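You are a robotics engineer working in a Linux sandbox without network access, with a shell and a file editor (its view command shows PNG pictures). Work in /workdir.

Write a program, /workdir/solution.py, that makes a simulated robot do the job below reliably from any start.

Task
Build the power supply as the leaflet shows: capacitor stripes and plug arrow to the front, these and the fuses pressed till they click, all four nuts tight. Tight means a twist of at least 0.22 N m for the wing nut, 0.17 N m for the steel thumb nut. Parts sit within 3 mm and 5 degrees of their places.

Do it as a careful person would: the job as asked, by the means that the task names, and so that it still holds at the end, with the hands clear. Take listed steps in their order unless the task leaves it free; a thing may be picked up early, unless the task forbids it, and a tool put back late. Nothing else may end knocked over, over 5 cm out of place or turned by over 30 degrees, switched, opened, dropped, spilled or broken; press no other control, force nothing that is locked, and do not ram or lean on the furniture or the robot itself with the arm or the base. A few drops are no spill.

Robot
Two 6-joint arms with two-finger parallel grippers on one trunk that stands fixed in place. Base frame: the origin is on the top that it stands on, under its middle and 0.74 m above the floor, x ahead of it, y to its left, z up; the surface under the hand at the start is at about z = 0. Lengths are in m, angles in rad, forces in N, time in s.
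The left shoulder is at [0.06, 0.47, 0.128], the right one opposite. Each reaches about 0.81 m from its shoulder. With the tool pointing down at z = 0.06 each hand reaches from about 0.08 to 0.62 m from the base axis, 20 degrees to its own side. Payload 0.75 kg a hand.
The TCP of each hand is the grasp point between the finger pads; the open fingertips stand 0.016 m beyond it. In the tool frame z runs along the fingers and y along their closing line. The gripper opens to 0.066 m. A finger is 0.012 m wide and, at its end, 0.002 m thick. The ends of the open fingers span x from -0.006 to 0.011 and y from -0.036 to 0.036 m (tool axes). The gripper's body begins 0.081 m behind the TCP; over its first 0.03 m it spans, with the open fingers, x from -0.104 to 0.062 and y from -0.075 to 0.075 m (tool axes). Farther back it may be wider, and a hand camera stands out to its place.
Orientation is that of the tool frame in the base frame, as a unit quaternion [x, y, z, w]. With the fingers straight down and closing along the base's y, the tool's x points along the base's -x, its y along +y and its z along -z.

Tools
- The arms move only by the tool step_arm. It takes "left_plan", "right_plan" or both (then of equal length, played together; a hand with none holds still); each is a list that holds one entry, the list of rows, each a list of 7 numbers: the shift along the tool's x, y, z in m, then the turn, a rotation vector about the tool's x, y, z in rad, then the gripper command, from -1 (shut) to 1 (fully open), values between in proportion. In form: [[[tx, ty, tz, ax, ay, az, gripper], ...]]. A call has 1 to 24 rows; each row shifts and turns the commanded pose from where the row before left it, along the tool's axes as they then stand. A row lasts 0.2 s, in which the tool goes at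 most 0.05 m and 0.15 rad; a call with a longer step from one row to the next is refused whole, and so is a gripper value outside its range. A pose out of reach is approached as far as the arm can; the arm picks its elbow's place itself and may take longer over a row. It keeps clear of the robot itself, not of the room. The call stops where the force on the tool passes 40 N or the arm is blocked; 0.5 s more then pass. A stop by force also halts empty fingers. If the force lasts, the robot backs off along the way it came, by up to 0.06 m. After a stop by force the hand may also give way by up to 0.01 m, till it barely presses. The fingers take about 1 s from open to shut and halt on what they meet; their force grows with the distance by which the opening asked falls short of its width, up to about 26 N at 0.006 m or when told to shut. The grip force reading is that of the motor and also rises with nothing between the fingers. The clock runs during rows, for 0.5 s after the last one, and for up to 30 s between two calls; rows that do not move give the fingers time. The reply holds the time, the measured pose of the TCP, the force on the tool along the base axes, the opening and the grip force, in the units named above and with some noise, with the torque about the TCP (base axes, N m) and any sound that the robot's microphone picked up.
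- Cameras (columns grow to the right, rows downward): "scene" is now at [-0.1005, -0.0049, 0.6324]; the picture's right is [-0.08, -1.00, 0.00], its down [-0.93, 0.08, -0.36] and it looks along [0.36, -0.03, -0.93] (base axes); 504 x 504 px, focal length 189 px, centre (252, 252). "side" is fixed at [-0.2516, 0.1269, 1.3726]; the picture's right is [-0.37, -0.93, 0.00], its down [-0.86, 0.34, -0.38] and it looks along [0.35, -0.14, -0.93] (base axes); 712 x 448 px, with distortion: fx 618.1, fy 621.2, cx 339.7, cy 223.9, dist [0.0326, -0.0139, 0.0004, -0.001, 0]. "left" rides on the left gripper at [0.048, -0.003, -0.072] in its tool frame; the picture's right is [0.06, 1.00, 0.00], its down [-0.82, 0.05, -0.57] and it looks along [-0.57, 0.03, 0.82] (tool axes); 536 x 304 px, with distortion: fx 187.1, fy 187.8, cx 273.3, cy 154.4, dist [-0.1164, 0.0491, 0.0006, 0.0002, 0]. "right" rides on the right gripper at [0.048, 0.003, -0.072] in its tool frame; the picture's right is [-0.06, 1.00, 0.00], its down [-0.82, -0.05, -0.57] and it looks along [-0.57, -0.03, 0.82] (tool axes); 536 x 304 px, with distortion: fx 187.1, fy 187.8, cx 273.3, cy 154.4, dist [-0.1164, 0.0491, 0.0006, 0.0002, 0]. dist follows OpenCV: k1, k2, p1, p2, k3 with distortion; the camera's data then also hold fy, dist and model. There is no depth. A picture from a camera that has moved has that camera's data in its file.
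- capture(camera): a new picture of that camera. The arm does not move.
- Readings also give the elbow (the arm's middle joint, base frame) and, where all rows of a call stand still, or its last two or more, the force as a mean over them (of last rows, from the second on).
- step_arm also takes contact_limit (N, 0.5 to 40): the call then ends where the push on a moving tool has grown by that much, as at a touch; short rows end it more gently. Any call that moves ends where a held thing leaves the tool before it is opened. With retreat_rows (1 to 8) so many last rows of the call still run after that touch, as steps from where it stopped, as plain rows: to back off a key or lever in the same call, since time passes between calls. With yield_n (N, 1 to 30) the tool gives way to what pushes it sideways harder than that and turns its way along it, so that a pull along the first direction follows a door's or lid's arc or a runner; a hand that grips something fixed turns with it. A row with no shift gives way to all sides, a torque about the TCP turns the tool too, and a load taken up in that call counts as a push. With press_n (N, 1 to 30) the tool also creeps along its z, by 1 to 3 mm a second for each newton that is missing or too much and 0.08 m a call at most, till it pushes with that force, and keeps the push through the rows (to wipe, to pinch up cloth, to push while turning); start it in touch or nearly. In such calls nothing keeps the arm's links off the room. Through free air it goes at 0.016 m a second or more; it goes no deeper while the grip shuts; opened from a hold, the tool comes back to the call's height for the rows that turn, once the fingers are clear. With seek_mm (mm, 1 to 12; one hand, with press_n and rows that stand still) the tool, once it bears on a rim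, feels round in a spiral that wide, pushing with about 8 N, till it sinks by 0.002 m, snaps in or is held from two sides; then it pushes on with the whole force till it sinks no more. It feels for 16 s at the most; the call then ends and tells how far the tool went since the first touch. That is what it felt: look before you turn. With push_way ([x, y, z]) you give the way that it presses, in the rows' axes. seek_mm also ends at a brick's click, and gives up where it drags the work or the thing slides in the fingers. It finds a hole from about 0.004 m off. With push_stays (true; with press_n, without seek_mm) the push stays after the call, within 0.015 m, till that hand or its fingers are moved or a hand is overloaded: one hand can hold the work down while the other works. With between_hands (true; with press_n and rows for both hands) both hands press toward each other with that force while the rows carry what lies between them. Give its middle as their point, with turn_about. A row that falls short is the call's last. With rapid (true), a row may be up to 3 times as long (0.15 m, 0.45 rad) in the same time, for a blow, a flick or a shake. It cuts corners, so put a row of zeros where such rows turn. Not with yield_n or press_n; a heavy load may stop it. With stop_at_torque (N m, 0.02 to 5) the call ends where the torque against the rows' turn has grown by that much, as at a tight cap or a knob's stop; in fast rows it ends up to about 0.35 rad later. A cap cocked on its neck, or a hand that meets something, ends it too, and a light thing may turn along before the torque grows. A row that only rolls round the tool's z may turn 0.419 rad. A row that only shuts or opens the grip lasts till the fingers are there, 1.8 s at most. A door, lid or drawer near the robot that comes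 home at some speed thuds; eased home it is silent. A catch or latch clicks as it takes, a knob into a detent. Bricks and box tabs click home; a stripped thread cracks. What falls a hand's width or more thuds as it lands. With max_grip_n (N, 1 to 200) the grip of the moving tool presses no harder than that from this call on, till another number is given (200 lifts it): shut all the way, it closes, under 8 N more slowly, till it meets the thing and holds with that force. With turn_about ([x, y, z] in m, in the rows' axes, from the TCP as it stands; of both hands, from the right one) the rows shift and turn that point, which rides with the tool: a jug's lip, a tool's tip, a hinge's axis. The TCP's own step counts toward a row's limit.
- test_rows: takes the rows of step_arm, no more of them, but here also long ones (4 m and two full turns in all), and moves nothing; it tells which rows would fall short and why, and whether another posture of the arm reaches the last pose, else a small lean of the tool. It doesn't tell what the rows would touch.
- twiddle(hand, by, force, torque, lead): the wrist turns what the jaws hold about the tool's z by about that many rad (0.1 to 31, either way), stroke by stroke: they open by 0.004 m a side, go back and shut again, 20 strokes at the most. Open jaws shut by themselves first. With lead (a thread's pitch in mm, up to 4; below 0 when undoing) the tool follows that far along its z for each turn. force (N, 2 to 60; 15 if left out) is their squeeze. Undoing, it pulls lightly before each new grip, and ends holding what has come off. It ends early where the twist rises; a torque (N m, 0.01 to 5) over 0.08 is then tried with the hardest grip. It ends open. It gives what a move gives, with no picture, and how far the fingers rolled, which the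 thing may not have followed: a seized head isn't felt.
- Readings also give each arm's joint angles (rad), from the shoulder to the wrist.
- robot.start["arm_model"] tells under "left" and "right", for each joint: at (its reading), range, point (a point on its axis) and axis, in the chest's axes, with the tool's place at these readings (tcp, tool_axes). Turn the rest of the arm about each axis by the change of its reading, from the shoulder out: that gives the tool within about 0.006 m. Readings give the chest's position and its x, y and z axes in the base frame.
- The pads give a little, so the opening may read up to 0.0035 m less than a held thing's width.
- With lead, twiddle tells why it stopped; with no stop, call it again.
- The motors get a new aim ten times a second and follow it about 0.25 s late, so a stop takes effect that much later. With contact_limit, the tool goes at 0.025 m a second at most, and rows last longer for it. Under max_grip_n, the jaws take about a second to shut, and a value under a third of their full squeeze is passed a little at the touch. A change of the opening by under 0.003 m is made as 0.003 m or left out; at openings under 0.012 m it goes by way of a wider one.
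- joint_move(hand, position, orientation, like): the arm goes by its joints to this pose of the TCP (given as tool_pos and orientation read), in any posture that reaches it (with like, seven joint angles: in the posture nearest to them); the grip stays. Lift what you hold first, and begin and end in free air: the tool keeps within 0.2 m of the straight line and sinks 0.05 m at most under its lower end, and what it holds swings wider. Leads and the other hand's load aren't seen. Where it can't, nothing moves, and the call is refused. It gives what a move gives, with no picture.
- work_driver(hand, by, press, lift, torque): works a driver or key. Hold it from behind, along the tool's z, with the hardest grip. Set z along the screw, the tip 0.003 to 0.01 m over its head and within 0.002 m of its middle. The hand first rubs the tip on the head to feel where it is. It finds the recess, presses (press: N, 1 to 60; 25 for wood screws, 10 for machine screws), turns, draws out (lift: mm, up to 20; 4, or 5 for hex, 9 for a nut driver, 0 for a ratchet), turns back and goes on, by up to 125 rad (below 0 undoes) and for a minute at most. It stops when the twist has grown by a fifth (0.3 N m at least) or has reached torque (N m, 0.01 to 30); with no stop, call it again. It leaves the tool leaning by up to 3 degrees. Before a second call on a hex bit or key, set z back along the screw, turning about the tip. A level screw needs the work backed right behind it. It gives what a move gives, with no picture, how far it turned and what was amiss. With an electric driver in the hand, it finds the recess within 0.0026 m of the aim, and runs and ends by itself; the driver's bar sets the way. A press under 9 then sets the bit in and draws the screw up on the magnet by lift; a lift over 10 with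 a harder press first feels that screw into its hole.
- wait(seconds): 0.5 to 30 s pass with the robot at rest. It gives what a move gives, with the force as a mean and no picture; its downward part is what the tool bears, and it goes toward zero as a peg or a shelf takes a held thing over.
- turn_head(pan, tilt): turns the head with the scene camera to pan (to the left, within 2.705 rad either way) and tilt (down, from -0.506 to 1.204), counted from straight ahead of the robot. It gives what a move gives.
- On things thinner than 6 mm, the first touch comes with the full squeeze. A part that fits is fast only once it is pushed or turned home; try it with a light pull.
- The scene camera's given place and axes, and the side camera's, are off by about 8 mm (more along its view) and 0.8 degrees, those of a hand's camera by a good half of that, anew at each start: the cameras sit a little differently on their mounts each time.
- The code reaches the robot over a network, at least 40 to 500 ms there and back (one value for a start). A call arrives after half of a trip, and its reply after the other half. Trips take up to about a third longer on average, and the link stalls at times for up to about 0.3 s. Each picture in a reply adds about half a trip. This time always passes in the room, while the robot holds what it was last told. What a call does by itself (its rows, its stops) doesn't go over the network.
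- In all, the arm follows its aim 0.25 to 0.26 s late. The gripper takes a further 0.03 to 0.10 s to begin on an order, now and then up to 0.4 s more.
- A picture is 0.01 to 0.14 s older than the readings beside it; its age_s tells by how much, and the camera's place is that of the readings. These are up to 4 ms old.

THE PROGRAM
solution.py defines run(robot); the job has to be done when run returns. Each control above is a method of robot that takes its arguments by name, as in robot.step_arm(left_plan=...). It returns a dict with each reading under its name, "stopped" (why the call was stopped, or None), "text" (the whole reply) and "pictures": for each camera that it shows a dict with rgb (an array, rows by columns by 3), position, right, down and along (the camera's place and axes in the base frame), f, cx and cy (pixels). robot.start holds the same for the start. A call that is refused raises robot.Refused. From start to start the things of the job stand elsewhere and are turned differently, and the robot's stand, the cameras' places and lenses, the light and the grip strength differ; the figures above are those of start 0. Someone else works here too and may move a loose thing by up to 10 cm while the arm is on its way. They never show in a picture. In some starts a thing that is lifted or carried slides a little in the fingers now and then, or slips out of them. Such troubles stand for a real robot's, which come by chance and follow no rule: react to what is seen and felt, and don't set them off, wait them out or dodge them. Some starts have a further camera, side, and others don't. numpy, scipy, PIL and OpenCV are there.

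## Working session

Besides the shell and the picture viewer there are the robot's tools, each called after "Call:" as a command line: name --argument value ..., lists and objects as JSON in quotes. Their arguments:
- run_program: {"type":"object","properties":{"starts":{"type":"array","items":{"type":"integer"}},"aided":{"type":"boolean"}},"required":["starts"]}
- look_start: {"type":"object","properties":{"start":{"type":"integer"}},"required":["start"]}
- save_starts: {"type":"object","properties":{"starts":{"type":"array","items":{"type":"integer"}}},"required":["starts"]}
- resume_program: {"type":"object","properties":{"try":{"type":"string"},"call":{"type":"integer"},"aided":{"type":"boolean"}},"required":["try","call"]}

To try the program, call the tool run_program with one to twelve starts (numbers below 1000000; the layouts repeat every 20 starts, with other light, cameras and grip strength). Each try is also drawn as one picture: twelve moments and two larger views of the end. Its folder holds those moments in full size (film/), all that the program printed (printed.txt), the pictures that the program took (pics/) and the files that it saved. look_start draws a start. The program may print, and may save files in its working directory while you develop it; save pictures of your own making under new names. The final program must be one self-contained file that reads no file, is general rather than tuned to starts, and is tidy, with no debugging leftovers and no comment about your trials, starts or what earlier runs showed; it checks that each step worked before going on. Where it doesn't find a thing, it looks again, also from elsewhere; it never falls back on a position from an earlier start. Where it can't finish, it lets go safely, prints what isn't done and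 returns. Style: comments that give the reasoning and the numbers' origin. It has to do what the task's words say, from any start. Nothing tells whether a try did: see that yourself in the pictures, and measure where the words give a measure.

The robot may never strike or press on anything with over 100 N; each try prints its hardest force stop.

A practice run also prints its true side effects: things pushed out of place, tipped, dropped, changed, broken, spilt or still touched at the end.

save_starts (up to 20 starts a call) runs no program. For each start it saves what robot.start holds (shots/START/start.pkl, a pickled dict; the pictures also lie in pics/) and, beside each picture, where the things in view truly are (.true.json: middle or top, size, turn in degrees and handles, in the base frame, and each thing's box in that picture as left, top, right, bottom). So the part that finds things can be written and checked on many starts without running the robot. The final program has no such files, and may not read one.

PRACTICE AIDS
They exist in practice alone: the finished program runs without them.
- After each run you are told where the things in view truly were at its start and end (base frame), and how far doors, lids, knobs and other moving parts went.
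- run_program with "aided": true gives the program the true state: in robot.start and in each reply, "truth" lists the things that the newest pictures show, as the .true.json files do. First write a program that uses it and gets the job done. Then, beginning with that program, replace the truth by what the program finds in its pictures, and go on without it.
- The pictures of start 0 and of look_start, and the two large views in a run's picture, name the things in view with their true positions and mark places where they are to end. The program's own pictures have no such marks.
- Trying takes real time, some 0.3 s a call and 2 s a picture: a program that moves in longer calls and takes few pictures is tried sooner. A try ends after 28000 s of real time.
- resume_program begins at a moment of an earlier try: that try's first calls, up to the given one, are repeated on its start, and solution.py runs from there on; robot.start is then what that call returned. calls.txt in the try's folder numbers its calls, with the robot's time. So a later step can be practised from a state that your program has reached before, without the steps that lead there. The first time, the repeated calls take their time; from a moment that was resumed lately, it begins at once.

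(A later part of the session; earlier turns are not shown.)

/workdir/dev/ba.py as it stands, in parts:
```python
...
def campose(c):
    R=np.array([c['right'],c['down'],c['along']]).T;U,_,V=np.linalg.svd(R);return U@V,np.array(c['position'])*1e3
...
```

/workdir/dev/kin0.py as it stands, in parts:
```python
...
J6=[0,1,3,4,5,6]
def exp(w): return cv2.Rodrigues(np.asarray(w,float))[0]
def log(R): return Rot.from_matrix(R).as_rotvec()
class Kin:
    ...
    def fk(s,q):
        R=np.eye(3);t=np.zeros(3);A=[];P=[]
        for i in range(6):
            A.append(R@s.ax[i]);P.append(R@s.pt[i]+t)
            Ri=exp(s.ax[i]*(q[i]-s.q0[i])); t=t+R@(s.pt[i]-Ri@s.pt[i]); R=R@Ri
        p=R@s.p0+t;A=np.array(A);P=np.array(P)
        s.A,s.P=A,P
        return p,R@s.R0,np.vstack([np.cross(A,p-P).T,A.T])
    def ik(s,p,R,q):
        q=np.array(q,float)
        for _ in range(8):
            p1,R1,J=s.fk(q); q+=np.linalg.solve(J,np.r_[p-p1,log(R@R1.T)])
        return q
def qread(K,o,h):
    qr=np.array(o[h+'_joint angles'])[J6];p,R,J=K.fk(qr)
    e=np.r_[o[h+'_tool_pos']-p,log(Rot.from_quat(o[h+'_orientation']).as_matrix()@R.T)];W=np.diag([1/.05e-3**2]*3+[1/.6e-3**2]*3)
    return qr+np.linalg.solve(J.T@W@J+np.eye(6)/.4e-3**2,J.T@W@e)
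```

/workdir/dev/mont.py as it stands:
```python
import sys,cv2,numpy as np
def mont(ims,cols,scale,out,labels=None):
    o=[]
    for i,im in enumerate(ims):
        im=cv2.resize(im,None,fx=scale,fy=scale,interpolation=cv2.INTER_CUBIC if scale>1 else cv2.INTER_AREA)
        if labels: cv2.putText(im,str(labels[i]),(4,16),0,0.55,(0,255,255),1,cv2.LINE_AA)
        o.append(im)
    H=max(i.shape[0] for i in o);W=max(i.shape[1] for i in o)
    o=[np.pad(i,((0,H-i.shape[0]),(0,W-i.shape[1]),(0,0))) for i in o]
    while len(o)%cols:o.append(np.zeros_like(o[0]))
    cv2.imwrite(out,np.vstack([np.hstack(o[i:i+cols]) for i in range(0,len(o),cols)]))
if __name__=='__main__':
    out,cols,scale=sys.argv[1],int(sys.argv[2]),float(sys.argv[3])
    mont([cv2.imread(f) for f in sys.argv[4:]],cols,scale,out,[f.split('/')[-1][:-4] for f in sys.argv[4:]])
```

```bash
cd /workdir && export OMP_NUM_THREADS=1 OPENBLAS_NUM_THREADS=1 && cat > /tmp/k3.py <<'E'
import sys;sys.path.insert(0,'/workdir/dev')
from kin0 import *
st,L=pickle.load(open(f'runs/006_start4/log.pkl','rb'));h='right'
K=Kin(st,h);qp=K.q0
for e in L:
    if e['h']!=h or e['kind']=='cap' or e.get('tag') in('step','press'):continue
    o=e['o'];q=qread(K,o,h);qc=K.ik(e['cp'],e['cR'],q)
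    print(e['kind'],((qc-q)*1e3).round(0),((qc-qp)*1e3).round(0),e['cp'],[l for l in o['text'].split('\n')[18:] if not l.startswith(('head','right joints','chest'))]);qp=qc
E
python3 /tmp/k3.py
```

```text
jm [  0. -20.   2.  -2.  -2.   3.] [-287. -395.  525.   -1. -147. -283.] [ 0.27 -0.27  0.2 ] []
go [  4. -22.   3.  -3.  -6.  10.] [ 364.  687. -768.    0.   81.  364.] [ 0.27 -0.03  0.16] ['right_elbow: [0.1439, -0.296, 0.3649]', 'stops so far: 1, the hardest at 49 N']
go [  4. -22.   3.  -3.  -6.  10.] [ 0. -0.  0.  0.  0.  0.] [ 0.27 -0.03  0.16] ['right_elbow: [0.1439, -0.296, 0.3649]', 'stops so far: 1, the hardest at 49 N']
go [  3. -22.   4.  -3. -11.   9.] [ 0. -0.  0.  0. -0.  0.] [ 0.27 -0.03  0.16] ['right_elbow: [0.1439, -0.296, 0.3649]', 'stops so far: 1, the hardest at 49 N']
go [  3. -22.   4.  -3.  -7.   9.] [ 0.  0. -0. -0.  0.  0.] [ 0.27 -0.03  0.16] ['right_elbow: [0.1439, -0.296, 0.3649]', 'stops so far: 1, the hardest at 49 N']
go [  3. -23.   4.  -3.  -9.   9.] [ 0. -0.  0.  0.  0.  0.] [ 0.27 -0.03  0.16] ['right_elbow: [0.1439, -0.296, 0.3649]', 'stops so far: 1, the hardest at 49 N']
go [  3. -23.   4.  -3. -11.   9.] [ 0.  0. -0. -0.  0.  0.] [ 0.27 -0.03  0.16] ['right_elbow: [0.1439, -0.296, 0.3649]', 'stops so far: 1, the hardest at 49 N']
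go [ -3. -45.  11.   2.  -6.   3.] [-114. -103.  245.  203. -146.  450.] [ 0.27 -0.06  0.14] ['right_elbow: [0.1522, -0.3229, 0.3798]', 'stops so far: 1, the hardest at 49 N']
go [  2. -39.   7.  -2.  -3.   2.] [   44.  -110.   151.  -204.   -36. -1121.] [ 0.27 -0.1   0.14] ['right_elbow: [0.1311, -0.346, 0.398]', 'stops so far: 1, the hardest at 49 N']
go [  1. -43.  13.   2.  -2.   8.] [-183.  -17.   56.  229.  159.  382.] [ 0.27 -0.15  0.14] ['right_elbow: [0.1499, -0.363, 0.3999]', 'stops so far: 1, the hardest at 49 N']
go [  4. -33.   6.  -3.  -4.   6.] [   78.  -128.   159.  -298.   -41. -1173.] [ 0.27 -0.2   0.14] ['right_elbow: [0.1188, -0.388, 0.417]', 'stops so far: 1, the hardest at 49 N']
go [ -3. -30.   6.  -3.  -2.   5.] [-142. -240.  273.   70. -222. 1645.] [ 0.27 -0.25  0.14] ['right_elbow: [0.079, -0.4488, 0.433]', 'stops so far: 1, the hardest at 49 N']
go [  3. -14.  -7.  -5.  -6.   5.] [ 199.   52.  -44. -186. -110. -232.] [ 0.27 -0.2   0.14] ['right_elbow: [0.081, -0.437, 0.4311]', 'stops so far: 1, the hardest at 49 N']
go [  3. -14.  -7.  -5.  -6.   5.] [0. 0. 0. 0. 0. 0.] [ 0.27 -0.2   0.14] ['right_elbow: [0.081, -0.437, 0.4311]', 'stops so far: 1, the hardest at 49 N']
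go [-10. -28.  10.   7.   2. -10.] [ -76. -265.  390.  186.  -24. -144.] [ 0.194 -0.29   0.1  ] ['stops so far: 1, the hardest at 49 N']
go [ -5. -11.   8.   2.  -6.   0.] [   0.  108.  101.    0. -209.   -0.] [ 0.194 -0.29   0.05 ] ['right_elbow: [0.054, -0.478, 0.434]', 'stops so far: 1, the hardest at 49 N']
go [ -6. -25. -11.   3.   4.   1.] [  -0. -108. -101.   -0.  209.    0.] [ 0.194 -0.29   0.1  ] ['stops so far: 1, the hardest at 49 N']
go [ 13. -13.   6. -16.   9.  20.] [ 373. -286.  251. -438.  -34.  566.] [ 0.176 -0.33   0.1  ] ['stops so far: 1, the hardest at 49 N']
go [ 12.   6.   6. -14.  -6.  27.] [  -0.  120.  106.  -69. -202.  123.] [ 0.176 -0.33   0.055] ['right_elbow: [0.0329, -0.5631, 0.4178]', 'stops so far: 1, the hardest at 49 N']
go [15. -7. -5. -8.  1. 26.] [   0. -120. -106.   69.  202. -123.] [ 0.176 -0.33   0.1  ] ['stops so far: 1, the hardest at 49 N']
go [-6. -4. -9.  2.  0.  7.] [-194.  510. -406.  202.  298. 1096.] [ 0.199 -0.293  0.1  ] ['stops so far: 1, the hardest at 49 N']
go [-1. -2.  7. -7. -8. 14.] [  -0.   94.   74.  -11. -164.   42.] [ 0.199 -0.293  0.055] ['right_elbow: [0.083, -0.424, 0.4292]', 'stops so far: 1, the hardest at 49 N']
go [  1. -22. -11.  -2.   3.   8.] [  0. -94. -74.  11. 164. -42.] [ 0.199 -0.293  0.1  ] ['stops so far: 1, the hardest at 49 N']
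go [ -1. -24.  13.   3. -14.   1.] [-261. -259.  184.  236. -258. -344.] [ 0.202 -0.309  0.1  ] ['stops so far: 1, the hardest at 49 N']
go [ -1.  -1.   7.  -0. -13.   3.] [   0.   97.   94.    0. -191.   -0.] [ 0.202 -0.309  0.055] ['right_elbow: [0.0419, -0.4901, 0.4331]', 'stops so far: 1, the hardest at 49 N']
go [ -1. -21.  -8.  -1.  -1.   3.] [ -0. -97. -94.  -0. 191.   0.] [ 0.202 -0.309  0.1  ] ['stops so far: 1, the hardest at 49 N']
go [ 0. -9. -7. -4. -4.  0.] [ -119.    21.   -17.    -0.    -3. -1519.] [ 0.224 -0.323  0.1  ] ['stops so far: 1, the hardest at 49 N']
go [ -2.  -7.  11.  -1. -11.   0.] [   0.   84.   83.    0. -167.   -0.] [ 0.224 -0.323  0.06 ] ['right_elbow: [0.0429, -0.4851, 0.4333]', 'stops so far: 1, the hardest at 49 N']
go [ -3. -21.  -7.   0.  -3.  -0.] [ -0. -84. -83.  -0. 167.   0.] [ 0.224 -0.323  0.1  ] ['stops so far: 1, the hardest at 49 N']
go [  4. -15.   8. -17. -13.  16.] [ 110.  -92.  129. -396. -271.  338.] [ 0.263 -0.33   0.1  ] ['stops so far: 1, the hardest at 49 N']
go [ -6.   1.  11. -13. -21.  11.] [  -0.  101.   84.  -81. -167.  112.] [ 0.263 -0.33   0.06 ] ['right_elbow: [0.028, -0.506, 0.4299]', 'stops so far: 1, the hardest at 49 N']
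go [ -4. -18.  -5.  -4.  -8.   7.] [   0. -101.  -84.   81.  167. -112.] [ 0.263 -0.33   0.1  ] ['stops so far: 1, the hardest at 49 N']
go [ -9.  -5. -11.   9.   1.  -8.] [-298.  265. -287.  396.  256. -526.] [ 0.292 -0.33   0.1  ] ['stops so far: 1, the hardest at 49 N']
go [ -8.  -5.   9.   5. -12.  -6.] [   0.   76.   75.    0. -151.   -0.] [ 0.292 -0.33   0.06 ] ['right_elbow: [0.0831, -0.4562, 0.433]', 'stops so far: 1, the hardest at 49 N']
go [ -8. -21. -10.   5.  -2.  -6.] [ -0. -76. -75.  -0. 151.   0.] [ 0.292 -0.33   0.1  ] ['stops so far: 1, the hardest at 49 N']
go [ -4. -25.   4.   1.  -8.   6.] [  37.  -13.   13.    0.   -1. 1537.] [ 0.283 -0.324  0.1  ] ['stops so far: 1, the hardest at 49 N']
go [-5. -9. 11. -2. -9.  6.] [  0.  45.  49.   0. -95.  -0.] [ 0.283 -0.324  0.075] ['right_elbow: [0.073, -0.4619, 0.4339]', 'stops so far: 1, the hardest at 49 N']
go [ -4. -25.  -8.  -3.  -1.   6.] [ -0. -45. -49.  -0.  95.   0.] [ 0.283 -0.324  0.1  ] ['stops so far: 1, the hardest at 49 N']
go [-2. -3. -7. -6.  1.  7.] [ 337.  339. -291. -355.  388.  443.] [ 0.288 -0.287  0.1  ] ['stops so far: 1, the hardest at 49 N']
go [-1. -5.  9. -4. -9.  9.] [ -0.  44.  36.  -3. -75.  28.] [ 0.288 -0.287  0.075] ['right_elbow: [0.1291, -0.3793, 0.412]', 'stops so far: 1, the hardest at 49 N']
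go [ -1. -31.  -5.  -2.  -0.   2.] [  0. -44. -36.   3.  75. -28.] [ 0.288 -0.287  0.1  ] ['stops so far: 1, the hardest at 49 N']
go [ -7. -11.  -4.   3.  -6. -10.] [ -562.   102.  -196.   491.    38. -2199.] [ 0.36 -0.33  0.1 ] ['stops so far: 1, the hardest at 49 N']
go [ -6. -12.  14.   3. -10.  -4.] [  0.  28.  32.   1. -59.  -8.] [ 0.36 -0.33  0.08] ['right_elbow: [0.191, -0.4209, 0.3999]', 'stops so far: 1, the hardest at 49 N']
go [ -6. -36.  -3.   3.  -4.   3.] [ -0. -28. -32.  -1.  59.   8.] [ 0.36 -0.33  0.1 ] ['stops so far: 1, the hardest at 49 N']
go [  0. -27.  10.  -4.  -8.   5.] [ 112. -313.  351. -135. -418. 2143.] [ 0.334 -0.332  0.1  ] ['stops so far: 1, the hardest at 49 N']
go [ -1.  -9.   9.  -1. -11.   2.] [  0.  33.  38.   0. -70.  -0.] [ 0.334 -0.332  0.08 ] ['right_elbow: [0.105, -0.4471, 0.4301]', 'stops so far: 1, the hardest at 49 N']
go [ -2. -31.  -7.  -2.   0.   0.] [ -0. -33. -38.  -0.  70.   0.] [ 0.334 -0.332  0.1  ] ['stops so far: 1, the hardest at 49 N']
go [ -0.  -9.   9. -12. -11.   6.] [  544.    76.     3.  -575.  -272. -1109.] [ 0.325 -0.2    0.1  ] ['stops so far: 1, the hardest at 49 N']
go [ -7.   2.  15. -11. -13.  10.] [  -0.   79.   59.  -80. -114.  113.] [ 0.325 -0.2    0.06 ] ['right_elbow: [0.104, -0.399, 0.4219]', 'stops so far: 1, the hardest at 49 N']
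go [ -4. -29.  -4. -12.  -8.  10.] [   0.  -79.  -59.   80.  114. -113.] [ 0.325 -0.2    0.1  ] ['stops so far: 1, the hardest at 49 N']
go [  9. -21.  13. -11.  -3.  26.] [ 436. -151.  156.   51.  196.  361.] [ 0.18 -0.2   0.1 ] ['stops so far: 1, the hardest at 49 N']
go [  7.  -2.  10. -19. -10.  27.] [  -0.  112.   80.  -72. -163.  125.] [ 0.18 -0.2   0.05] ['right_elbow: [0.0659, -0.4209, 0.43]', 'stops so far: 1, the hardest at 49 N']
go [  7. -24.  -5.  -9.   2.  20.] [   0. -112.  -80.   72.  163. -125.] [ 0.18 -0.2   0.1 ] ['stops so far: 1, the hardest at 49 N']
go [ 6. -9. -7. -8. -6. 17.] [ -278.   123.  -155.   543.  -373. -1762.] [ 0.211 -0.108  0.1  ] ['stops so far: 1, the hardest at 49 N']
go [  6.  -4.   6. -15. -13.  18.] [   0.   76.   64.    4. -140.   -5.] [ 0.211 -0.108  0.06 ] ['right_elbow: [0.0901, -0.4011, 0.4241]', 'stops so far: 1, the hardest at 49 N']
go [  3. -28.  -7. -14.  -6.  13.] [ -0. -76. -64.  -4. 140.   5.] [ 0.211 -0.108  0.1  ] ['stops so far: 1, the hardest at 49 N']
go [  0. -11.  -4. -11.  -4.  18.] [ -50.  264. -366. -384.  374. 1329.] [ 0.305 -0.106  0.1  ] ['stops so far: 1, the hardest at 49 N']
go [  0.  -9.  13. -13. -14.  17.] [ -0.  35.  40. -17. -70.  32.] [ 0.305 -0.106  0.075] ['right_elbow: [0.1221, -0.3428, 0.3991]', 'stops so far: 1, the hardest at 49 N']
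go [  1. -40.   2.  -7.  -7.  13.] [  0. -35. -40.  17.  70. -32.] [ 0.305 -0.106  0.1  ] ['stops so far: 1, the hardest at 49 N']
go [  3. -29.  13. -19.  -3.  23.] [ 346.  -96.  183. -200.   55.  447.] [ 0.194 -0.106  0.1  ] ['stops so far: 1, the hardest at 49 N']
go [  3.  -6.  12. -17.  -9.  20.] [ -0.  51.  44. -30. -79.  60.] [ 0.194 -0.106  0.07 ] ['right_elbow: [0.073, -0.353, 0.41]', 'stops so far: 1, the hardest at 49 N']
go [  2. -31.  -9. -10.   3.   8.] [  0. -51. -44.  30.  79. -60.] [ 0.194 -0.106  0.1  ] ['stops so far: 1, the hardest at 49 N']
go [ -3. -15. -11.   3.   0.  -2.] [ -328.   351.  -595.   366.    -6. -1024.] [ 0.316 -0.001  0.1  ] ['stops so far: 1, the hardest at 49 N']
go [ -3. -24.  24.  -8. -15.   8.] [ -0.  36.  61. -12. -95.  23.] [ 0.316 -0.001  0.065] ['right_elbow: [0.1472, -0.281, 0.3519]', 'stops so far: 1, the hardest at 49 N']
go [ -2. -49.  -0.  -7.  -5.   6.] [  0. -36. -61.  12.  95. -23.] [ 0.316 -0.001  0.1  ] ['stops so far: 1, the hardest at 49 N']
go [  1. -44.  14.  -4.  -6.   5.] [ 126. -114.  168.  185.  -18. -640.] [ 0.211 -0.002  0.1  ] ['stops so far: 1, the hardest at 49 N']
go [  1. -10.   8.  -5. -12.   8.] [ -0.  34.  52.  -1. -86.   1.] [ 0.211 -0.002  0.07 ] ['right_elbow: [0.1139, -0.3011, 0.3769]', 'stops so far: 1, the hardest at 49 N']
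go [  3. -40.  -4.  -5.  -8.   9.] [  0. -52. -92.   1. 144.  -2.] [ 0.211 -0.002  0.12 ] ['stops so far: 1, the hardest at 49 N']
jm [ -1.  -2. -19.   0.   9.   5.] [-150.   54.  -30.   15.  175. 1045.] [ 0.265 -0.053  0.1  ] ['stops so far: 1, the hardest at 49 N']
go [ -3. -30. -12.   3.   0.  -8.] [    1.     0.    -0.    -1.     1. -1569.] [ 0.265 -0.053  0.1  ] ['stops so far: 1, the hardest at 49 N']
go [  1.  11.  33.   2. -48.  -4.] [   0.  -34. -117.    0.  150.   -0.] [ 0.265 -0.053  0.15 ] ['stops so far: 2, the hardest at 49 N']
go [  0.  17.  46. -13. -37.  -1.] [-353. -603.  601.    1.    2. 1217.] [ 0.27 -0.27  0.2 ] ['stops so far: 2, the hardest at 49 N']
```

```bash
cd /workdir && export OMP_NUM_THREADS=1 OPENBLAS_NUM_THREADS=1 && cat > /tmp/k4.py <<'E'
import sys;sys.path.insert(0,'/workdir/dev')
from kin0 import *
from scipy.optimize import least_squares
for run in('006_start1','006_start3','006_start4'):
 for h in('left','right'):
  st,L=pickle.load(open(f'runs/{run}/log.pkl','rb'))
  K=Kin(st,h);E=[e for e in L if e['h']==h and e['kind']!='cap'];n=[i for i,e in enumerate(E) if e['kind']=='jm'][1];E=E[:n]
  Q=np.array([qread(K,e['o'],h) for e in E]);p0=E[0]['cp']
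  def lag(x):
    R=exp(x[3:]*1e-3);return np.array([K.ik(R@(e['cp']-p0)+p0+x[:3]*1e-3,R@e['cR'],q)-q for e,q in zip(E,Q)])*1e3
  dq=np.diff(Q,axis=0,prepend=Q[:1]);d=np.sign(dq)*(abs(dq)>.02)
  def res(x):
    l=lag(x);return np.concatenate([(l[:,j]-d[:,j]*f)[d[:,j]!=0] for j,f in((0,2),(3,2),(4,3.5),(5,3.5))]+[x*.3])
  s=least_squares(res,np.zeros(6),loss='soft_l1',f_scale=3);o=E[0]['o']
  print(run,h,res(np.zeros(6)).std().round(1),s.fun.std().round(1),s.x.round(1),'measured-cmd at jm',((o[h+'_tool_pos']-p0)*1e3).round(1),(log(Rot.from_quat(o[h+'_orientation']).as_matrix()@E[0]['cR'].T)*1e3).round(1))
print(np.c_[lag(s.x).round(0),Q[:,3:].round(2)][12::3])
E
python3 /tmp/k4.py
```

```text
006_start1 left 5.3 4.4 [-0.1  0.3 -1.1  3.3 -0.3  1.8] measured-cmd at jm [ 0.2 -1.4 -4.9] [16. 18.  0.]
006_start1 right 6.8 4.3 [ 0.5  1.5 -2.7 -7.9  7.8  6.5] measured-cmd at jm [ 0.6  1.  -5. ] [-12.  12.   6.]
006_start3 left 6.0 4.0 [-0.6  1.5 -2.9 12.8  4.1  1.6] measured-cmd at jm [-0.2 -1.  -5.5] [10. 16.  0.]
006_start3 right 7.4 3.9 [ -0.1   2.9  -2.4 -10.3  12.7  -0.4] measured-cmd at jm [-0.6  1.6 -5.5] [-16.  20.  -2.]
006_start4 left 3.7 3.6 [-0.3  0.4 -0.1  1.1 -0.8 -0.9] measured-cmd at jm [ 0.1 -1.  -5.3] [16. 18.  2.]
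006_start4 right 8.9 4.3 [ 1.3  2.2 -1.9 -8.7 10.4  3.8] measured-cmd at jm [ 0.8  1.1 -5.1] [-12.  16.   2.]
[[  2.     1.   -16.     1.     1.    -3.    -0.18   1.15   1.07]
 [ -5.     2.     0.     6.     3.    -6.    -0.     0.92   0.93]
 [  3.    16.    -2.    -1.    -5.     4.    -0.49   0.89   1.59]
 [ -2.    10.    -1.    -2.    -2.     4.    -0.24   1.23   2.62]
 [ -0.    13.    -2.     2.    -5.    -2.     0.     0.95   2.25]
 [  0.     7.     2.    -0.    -3.    -2.     0.     0.97   0.73]
 [ -6.    14.     3.    -5.   -15.    -1.    -0.46   0.7    1.17]
 [ -3.     9.     1.     3.    -4.    -4.    -0.     0.97   0.55]
 [ -0.     6.     2.    -4.    -2.     8.     0.     1.02   2.07]
 [ -0.     9.     1.    -2.    -3.     3.    -0.35   1.43   2.54]
 [  0.     2.     4.     0.    -2.     2.     0.13   1.48   0.32]
 [  5.     5.     0.    -5.    -3.     5.     0.     1.06   2.46]
 [ -7.    14.     8.     1.   -10.    -4.    -0.64   0.74   1.46]
 [  3.     6.     4.    -5.   -10.     8.    -0.58   0.89   1.82]
 [  5.     8.    -2.     0.    -5.     3.     0.04   0.54  -0.07]
 [  0.     4.     5.    -4.    -9.     7.    -0.37   0.98   1.3 ]
 [  1.     3.     5.    -4.    -8.     5.    -0.58   1.02   1.77]
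 [ -2.   -10.    13.     0.    -8.    -0.    -0.2    1.01   0.72]
 [  0.     3.    -1.     4.    -5.     0.    -0.01   1.     0.06]]
```

```bash
cd /workdir && df -h . | tail -1 && python3 - <<'E'
import pickle,cv2,numpy as np,os
st,L=pickle.load(open('runs/006_start4/log.pkl','rb'))
c=[e for e in L if e['kind']=='cap'];f=sorted(x for x in os.listdir('runs/006_start4/pics') if x.endswith('png'));print(len(c),len(f),f[:8],f[-3:])
print(abs(cv2.imread('runs/006_start4/pics/'+f[4])[...,::-1].astype(int)-c[0]['pic']['rgb']).max(),abs(cv2.imread('runs/006_start4/pics/'+f[3])[...,::-1].astype(int).mean()))
E
head -c 1500 runs/006_start4/calls.txt; du -sh runs/*; python3 dev/mont.py /tmp/m.png 5 0.7 shots/{0,1,2,3,4,5,6,7,8,9,10,11,12,13,14}/pics/000_scene.png
```

```text
/dev/vda        252G  2.9G   79G   4% /
90 94 ['000_left.png', '000_right.png', '000_scene.png', '000_side.png', '006_left.png', '008_left.png', '011_left.png', '013_left.png'] ['370_right.png', '372_right.png', '374_right.png']
0 96.58871304842161
1 1.6 s joint_move
2 3.1 s joint_move
3 5.7 s step_arm
4 7.5 s step_arm
5 7.7 s capture
6 9.6 s step_arm
7 9.8 s capture
8 11.1 s step_arm
9 11.3 s capture
10 12.8 s step_arm
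11 12.9 s capture
12 14.3 s step_arm
13 14.5 s capture
14 16.7 s step_arm
15 16.9 s capture
16 19.9 s step_arm
17 20.1 s capture
18 22.3 s step_arm
19 22.5 s capture
20 25.5 s step_arm
21 25.7 s capture
22 29.5 s step_arm
23 29.7 s capture
24 31.7 s step_arm
25 31.9 s capture
26 32.9 s step_arm
27 34.0 s step_arm
28 35.3 s step_arm
29 35.5 s capture
30 36.5 s step_arm
31 39.5 s step_arm
32 41.0 s step_arm
33 41.2 s capture
34 42.4 s step_arm
35 44.1 s step_arm
36 45.6 s step_arm
37 45.8 s capture
38 47.0 s step_arm
39 49.9 s step_arm
40 51.2 s step_arm
41 51.4 s capture
42 52.4 s step_arm
43 53.5 s step_arm
44 55.0 s step_arm
45 55.2 s capture
46 56.4 s step_arm
47 58.3 s step_arm
48 59.9 s step_arm
49 60.0 s capture
50 61.2 s step_arm
51 63.0 s step_arm
52 64.3 s step_arm
53 64.5 s capture
54 65.5 s step_arm
55 66.8 s step_arm
56 68.3 s step_arm
57 68.5 s capture
58 69.8 s step_arm
59 72.2 s step_arm
60 73.5 s step_arm
61 73.7 s capture
62 74.8 s step_arm
63 76.0 s step_arm
64 77.4 s step_arm
65 77.5 s capture
66 78.6 s step_arm
67 80.1 s step_arm
68 81.4 s step_arm
69 81.6 s capture
70 82.5 s step_arm
71 84.2 s step_arm
72 85.6 s step_arm
73 85.8 s capture
74 87.0 s step_arm
75 88.0 s joint_move
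76 88.9 s step_arm
77 89.8 s step_arm
78 90.7 s step_arm
79 91.6 s step_arm
80 92.5 s step_arm
81 93.4 s ste1.4M	runs/002_start1
4.8M	runs/003_start0
16M	runs/004_start0
88M	runs/005_start0
91M	runs/005_start1
91M	runs/005_start2
87M	runs/005_start3
71M	runs/006_start1
68M	runs/006_start3
71M	runs/006_start4
```

View /tmp/m.png

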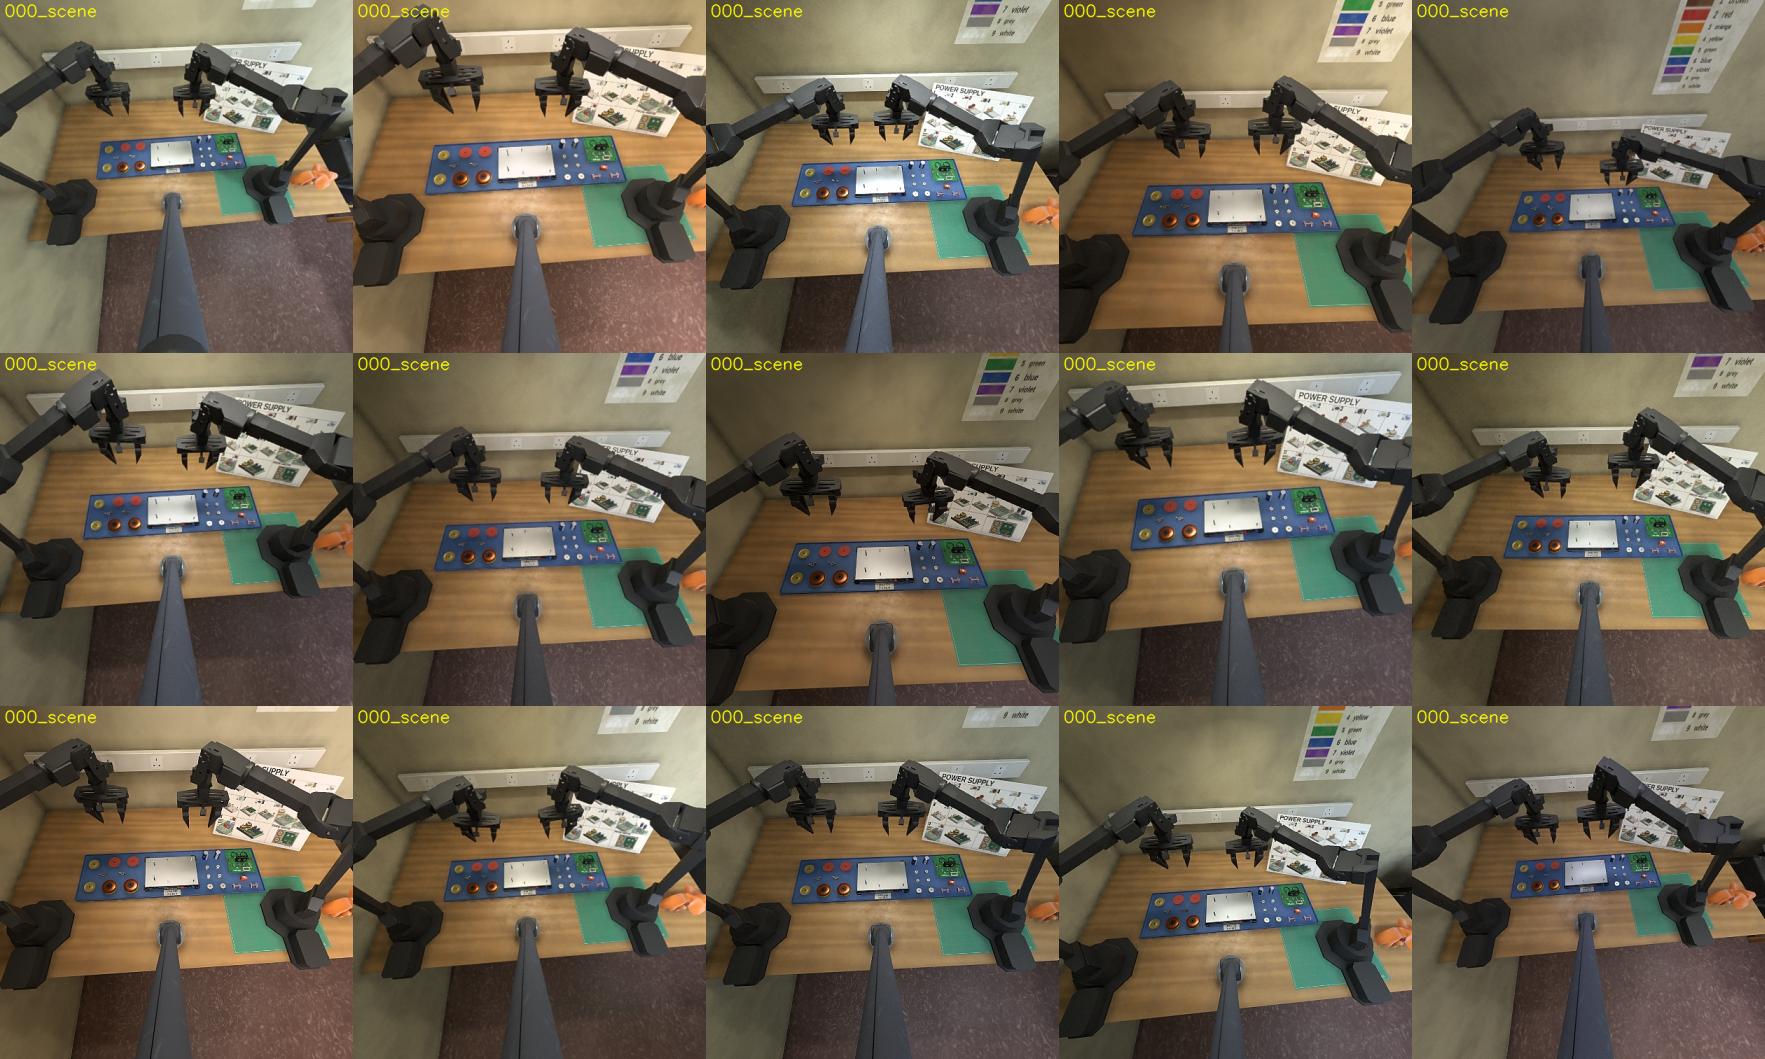

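```bash
cd /workdir && export OMP_NUM_THREADS=1 OPENBLAS_NUM_THREADS=1 && cat > /tmp/k5.py <<'E'
import sys;sys.path.insert(0,'/workdir/dev')
from ba import *
for run in('006_start1','006_start4'):
 st,L=pickle.load(open(f'runs/{run}/log.pkl','rb'))
 for h in('left','right'):
  def m(o,pic):
    R,c=campose(pic);Rt=Rot.from_quat(o[h+'_orientation']).as_matrix();return np.r_[Rt.T@(c-np.array(o[h+'_tool_pos'])*1e3),log(Rt.T@R)*1e3]
  M=np.array([m(e['o'],e['pic']) for e in L if e['h']==h and e['kind']=='cap'])
  print(run,h,m(st,st['pictures'][h]).round(2),np.median(M,0).round(2),(1.48*np.median(abs(M-np.median(M,0)),0)).round(2),abs(M-np.median(M,0)).max(0).round(2))
  K=Kin(st,h);D=np.array([(np.array(e['o'][h+'_tool_pos'])-K.fk(np.array(e['o'][h+'_joint angles'])[J6])[0])*1e3 for e in L if e['h']==h and e['kind']=='go']);print('  fk',D.mean(0),D.std(0))
  oh='left' if h=='right' else 'right'
  X=np.array([e['o'][oh+'_tool_pos']+e['o'][oh+'_joint angles'] for e in L if e['h']==h and e['kind']=='go'][5:40]);print('  idle',X.std(0)*1e3)
E
python3 /tmp/k5.py
```

```text
006_start1 left [  47.     -3.46  -72.27 -489.31 -462.73 1459.9 ] [  47.01   -3.24  -72.13 -490.9  -462.59 1459.71] [0.18 0.13 0.17 1.91 1.05 0.62] [0.39 0.39 0.31 2.91 2.73 2.49]
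  fk [-0.055  0.012  0.016] [0.304 0.237 0.291]
  idle [0.05  0.049 0.    0.    0.    0.    0.928 0.    0.    0.   ]
006_start1 right [  47.16    2.63  -71.16 -467.8  -500.21 1574.61] [  47.16    2.6   -71.05 -468.27 -498.81 1574.66] [0.12 0.21 0.13 1.08 0.88 0.88] [0.33 0.53 0.36 2.08 2.41 2.06]
  fk [0.017 0.004 0.006] [0.289 0.241 0.306]
  idle [0.177 0.294 0.125 0.    0.    0.    0.    0.    2.449 1.96 ]
006_start4 left [  47.07   -3.37  -72.48 -490.14 -460.53 1460.5 ] [  47.07   -3.28  -72.18 -490.5  -461.2  1460.5 ] [0.23 0.15 0.17 0.79 1.33 1.09] [0.42 0.39 0.44 2.36 3.29 2.22]
  fk [-0.054  0.044  0.04 ] [0.277 0.222 0.297]
  idle [0.04  0.    0.023 0.    0.    0.    0.    0.    0.    0.   ]
006_start4 right [  47.2     2.69  -71.07 -469.93 -498.76 1575.81] [  47.21    2.49  -71.1  -469.13 -498.57 1575.03] [0.15 0.15 0.2  1.11 0.93 0.92] [0.5  0.55 0.77 2.63 2.42 2.51]
  fk [-0.001  0.039 -0.055] [0.305 0.24  0.32 ]
  idle [0.046 0.035 0.    0.    0.    0.    0.636 0.    0.    0.   ]
```

```bash
cd /workdir && export OMP_NUM_THREADS=1 OPENBLAS_NUM_THREADS=1 && cat > /tmp/k6.py <<'E'
import sys;sys.path.insert(0,'/workdir/dev')
from ba import *
for run in('006_start1','006_start3','006_start4','005_start2'):
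 st,L=pickle.load(open(f'runs/{run}/log.pkl','rb'))
 for h in('left','right'):
  oh='left' if h=='right' else 'right'
  E=[e['o'] for e in L if e['h']==h and e['kind']=='go'][:70];X=np.array([o[oh+'_joint angles'] for o in E])[:,J6];X=((X-X[0])*1e3).round().astype(int)
  print(run,oh,E[0]['time_s'],E[-1]['time_s'])
  for j in range(6):
    if X[:,j].any():print('  j',j+1,' '.join(map(str,X[:,j])))
E
python3 /tmp/k6.py
```

```text
006_start1 right 6.2 119.9
  j 3 0 0 0 0 0 0 0 0 0 0 0 0 0 0 0 0 2 2 2 2 2 2 2 2 2 2 2 2 2 2 2 2 2 2 2 2 2 2 2 2 2 2 2 2 2 2 2 2 2 2 2 2 2 2 2 2 2 2 2 2 2 2 2 2 2 2 2 2 2 2
006_start1 left 190.7 322.5
  j 2 0 0 0 0 0 0 0 0 0 0 0 0 0 0 0 0 0 0 0 0 0 0 0 0 0 0 0 0 0 0 0 0 0 0 0 0 0 0 0 0 0 0 0 0 0 0 0 0 0 0 0 0 0 0 0 0 0 0 0 0 0 0 0 0 0 0 0 0 0 -2
  j 5 0 0 0 0 0 0 0 0 0 0 0 0 0 0 0 0 0 0 0 0 0 0 0 0 0 0 5 5 5 5 5 5 5 5 5 5 5 5 5 5 5 5 5 5 5 5 5 5 5 5 5 5 5 5 5 5 5 5 5 5 5 5 5 5 5 5 5 5 5 5
  j 6 0 0 0 0 0 0 0 0 0 0 0 0 0 0 0 0 0 0 0 0 0 0 0 0 0 0 4 4 4 4 4 4 4 4 4 4 4 4 4 4 4 4 4 4 4 4 4 4 4 4 4 4 4 4 4 4 4 4 4 4 4 4 4 4 4 4 4 4 4 4
006_start3 right 6.4 118.1
  j 2 0 0 0 0 0 0 0 0 0 0 0 0 0 0 0 0 0 0 0 0 -2 -2 -2 -2 -2 -2 -2 -2 -2 -2 -2 -2 -2 -2 -2 -2 -2 -2 -2 -2 -2 -2 -2 -2 -2 -2 -2 -2 -2 -2 -2 -2 -2 -2 -2 -2 -2 -2 -2 -2 -2 -2 -2 -2 -2 -2 -2 -2 -2 -2
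006_start3 left 187.4 318.1
  j 2 0 0 0 0 0 0 0 0 0 0 0 0 0 0 0 0 0 0 0 0 0 0 0 0 0 0 0 0 0 0 0 0 0 0 0 0 0 0 0 -2 -2 -2 -2 -2 -2 -2 -2 -2 -2 -2 -2 -2 -2 -2 -2 -2 -2 -2 -2 -2 -2 -2 -2 -2 -2 -2 -2 -2 -2 -2
006_start4 right 5.7 107.0
006_start4 left 168.7 288.2
  j 2 0 0 0 0 0 -2 -2 -2 -2 -2 -2 -2 -2 -2 -2 -2 -2 -2 -2 -2 -2 -2 -2 -2 -2 -2 -2 -2 -2 -2 -2 -2 -2 -2 -2 -2 -2 -2 -2 -2 -2 -2 -2 -2 -2 -2 -2 -2 -2 -2 -2 -2 -2 -2 -2 -2 -2 -2 -2 -2 -2 -2 -2 -2 -2 -2 -2 -2 -2 -2
  j 3 0 0 0 0 0 0 0 0 0 2 2 2 2 2 2 2 2 2 2 2 2 2 2 2 2 2 2 2 2 2 2 2 2 2 2 2 2 2 2 2 2 2 2 2 2 2 2 2 2 2 2 2 2 2 2 2 2 2 2 2 2 2 2 2 2 2 2 2 2 2
005_start2 right 5.7 105.6
005_start2 left 107.9 207.1
  j 3 0 0 0 0 0 0 0 0 0 0 0 -2 -2 -2 -2 -2 -2 -2 -2 -2 -2 -2 -2 -2 -2 -2 -2 -2 -2 -2 -2 -2 -2 -2 -2 -2 -2 -2 -2 -2 -2 -2 -2 -2 -2 -2 -2 -2 -2 -2 -2 -2 -2 -2 -2 -2 -2 -2 -2 -2 -2
```

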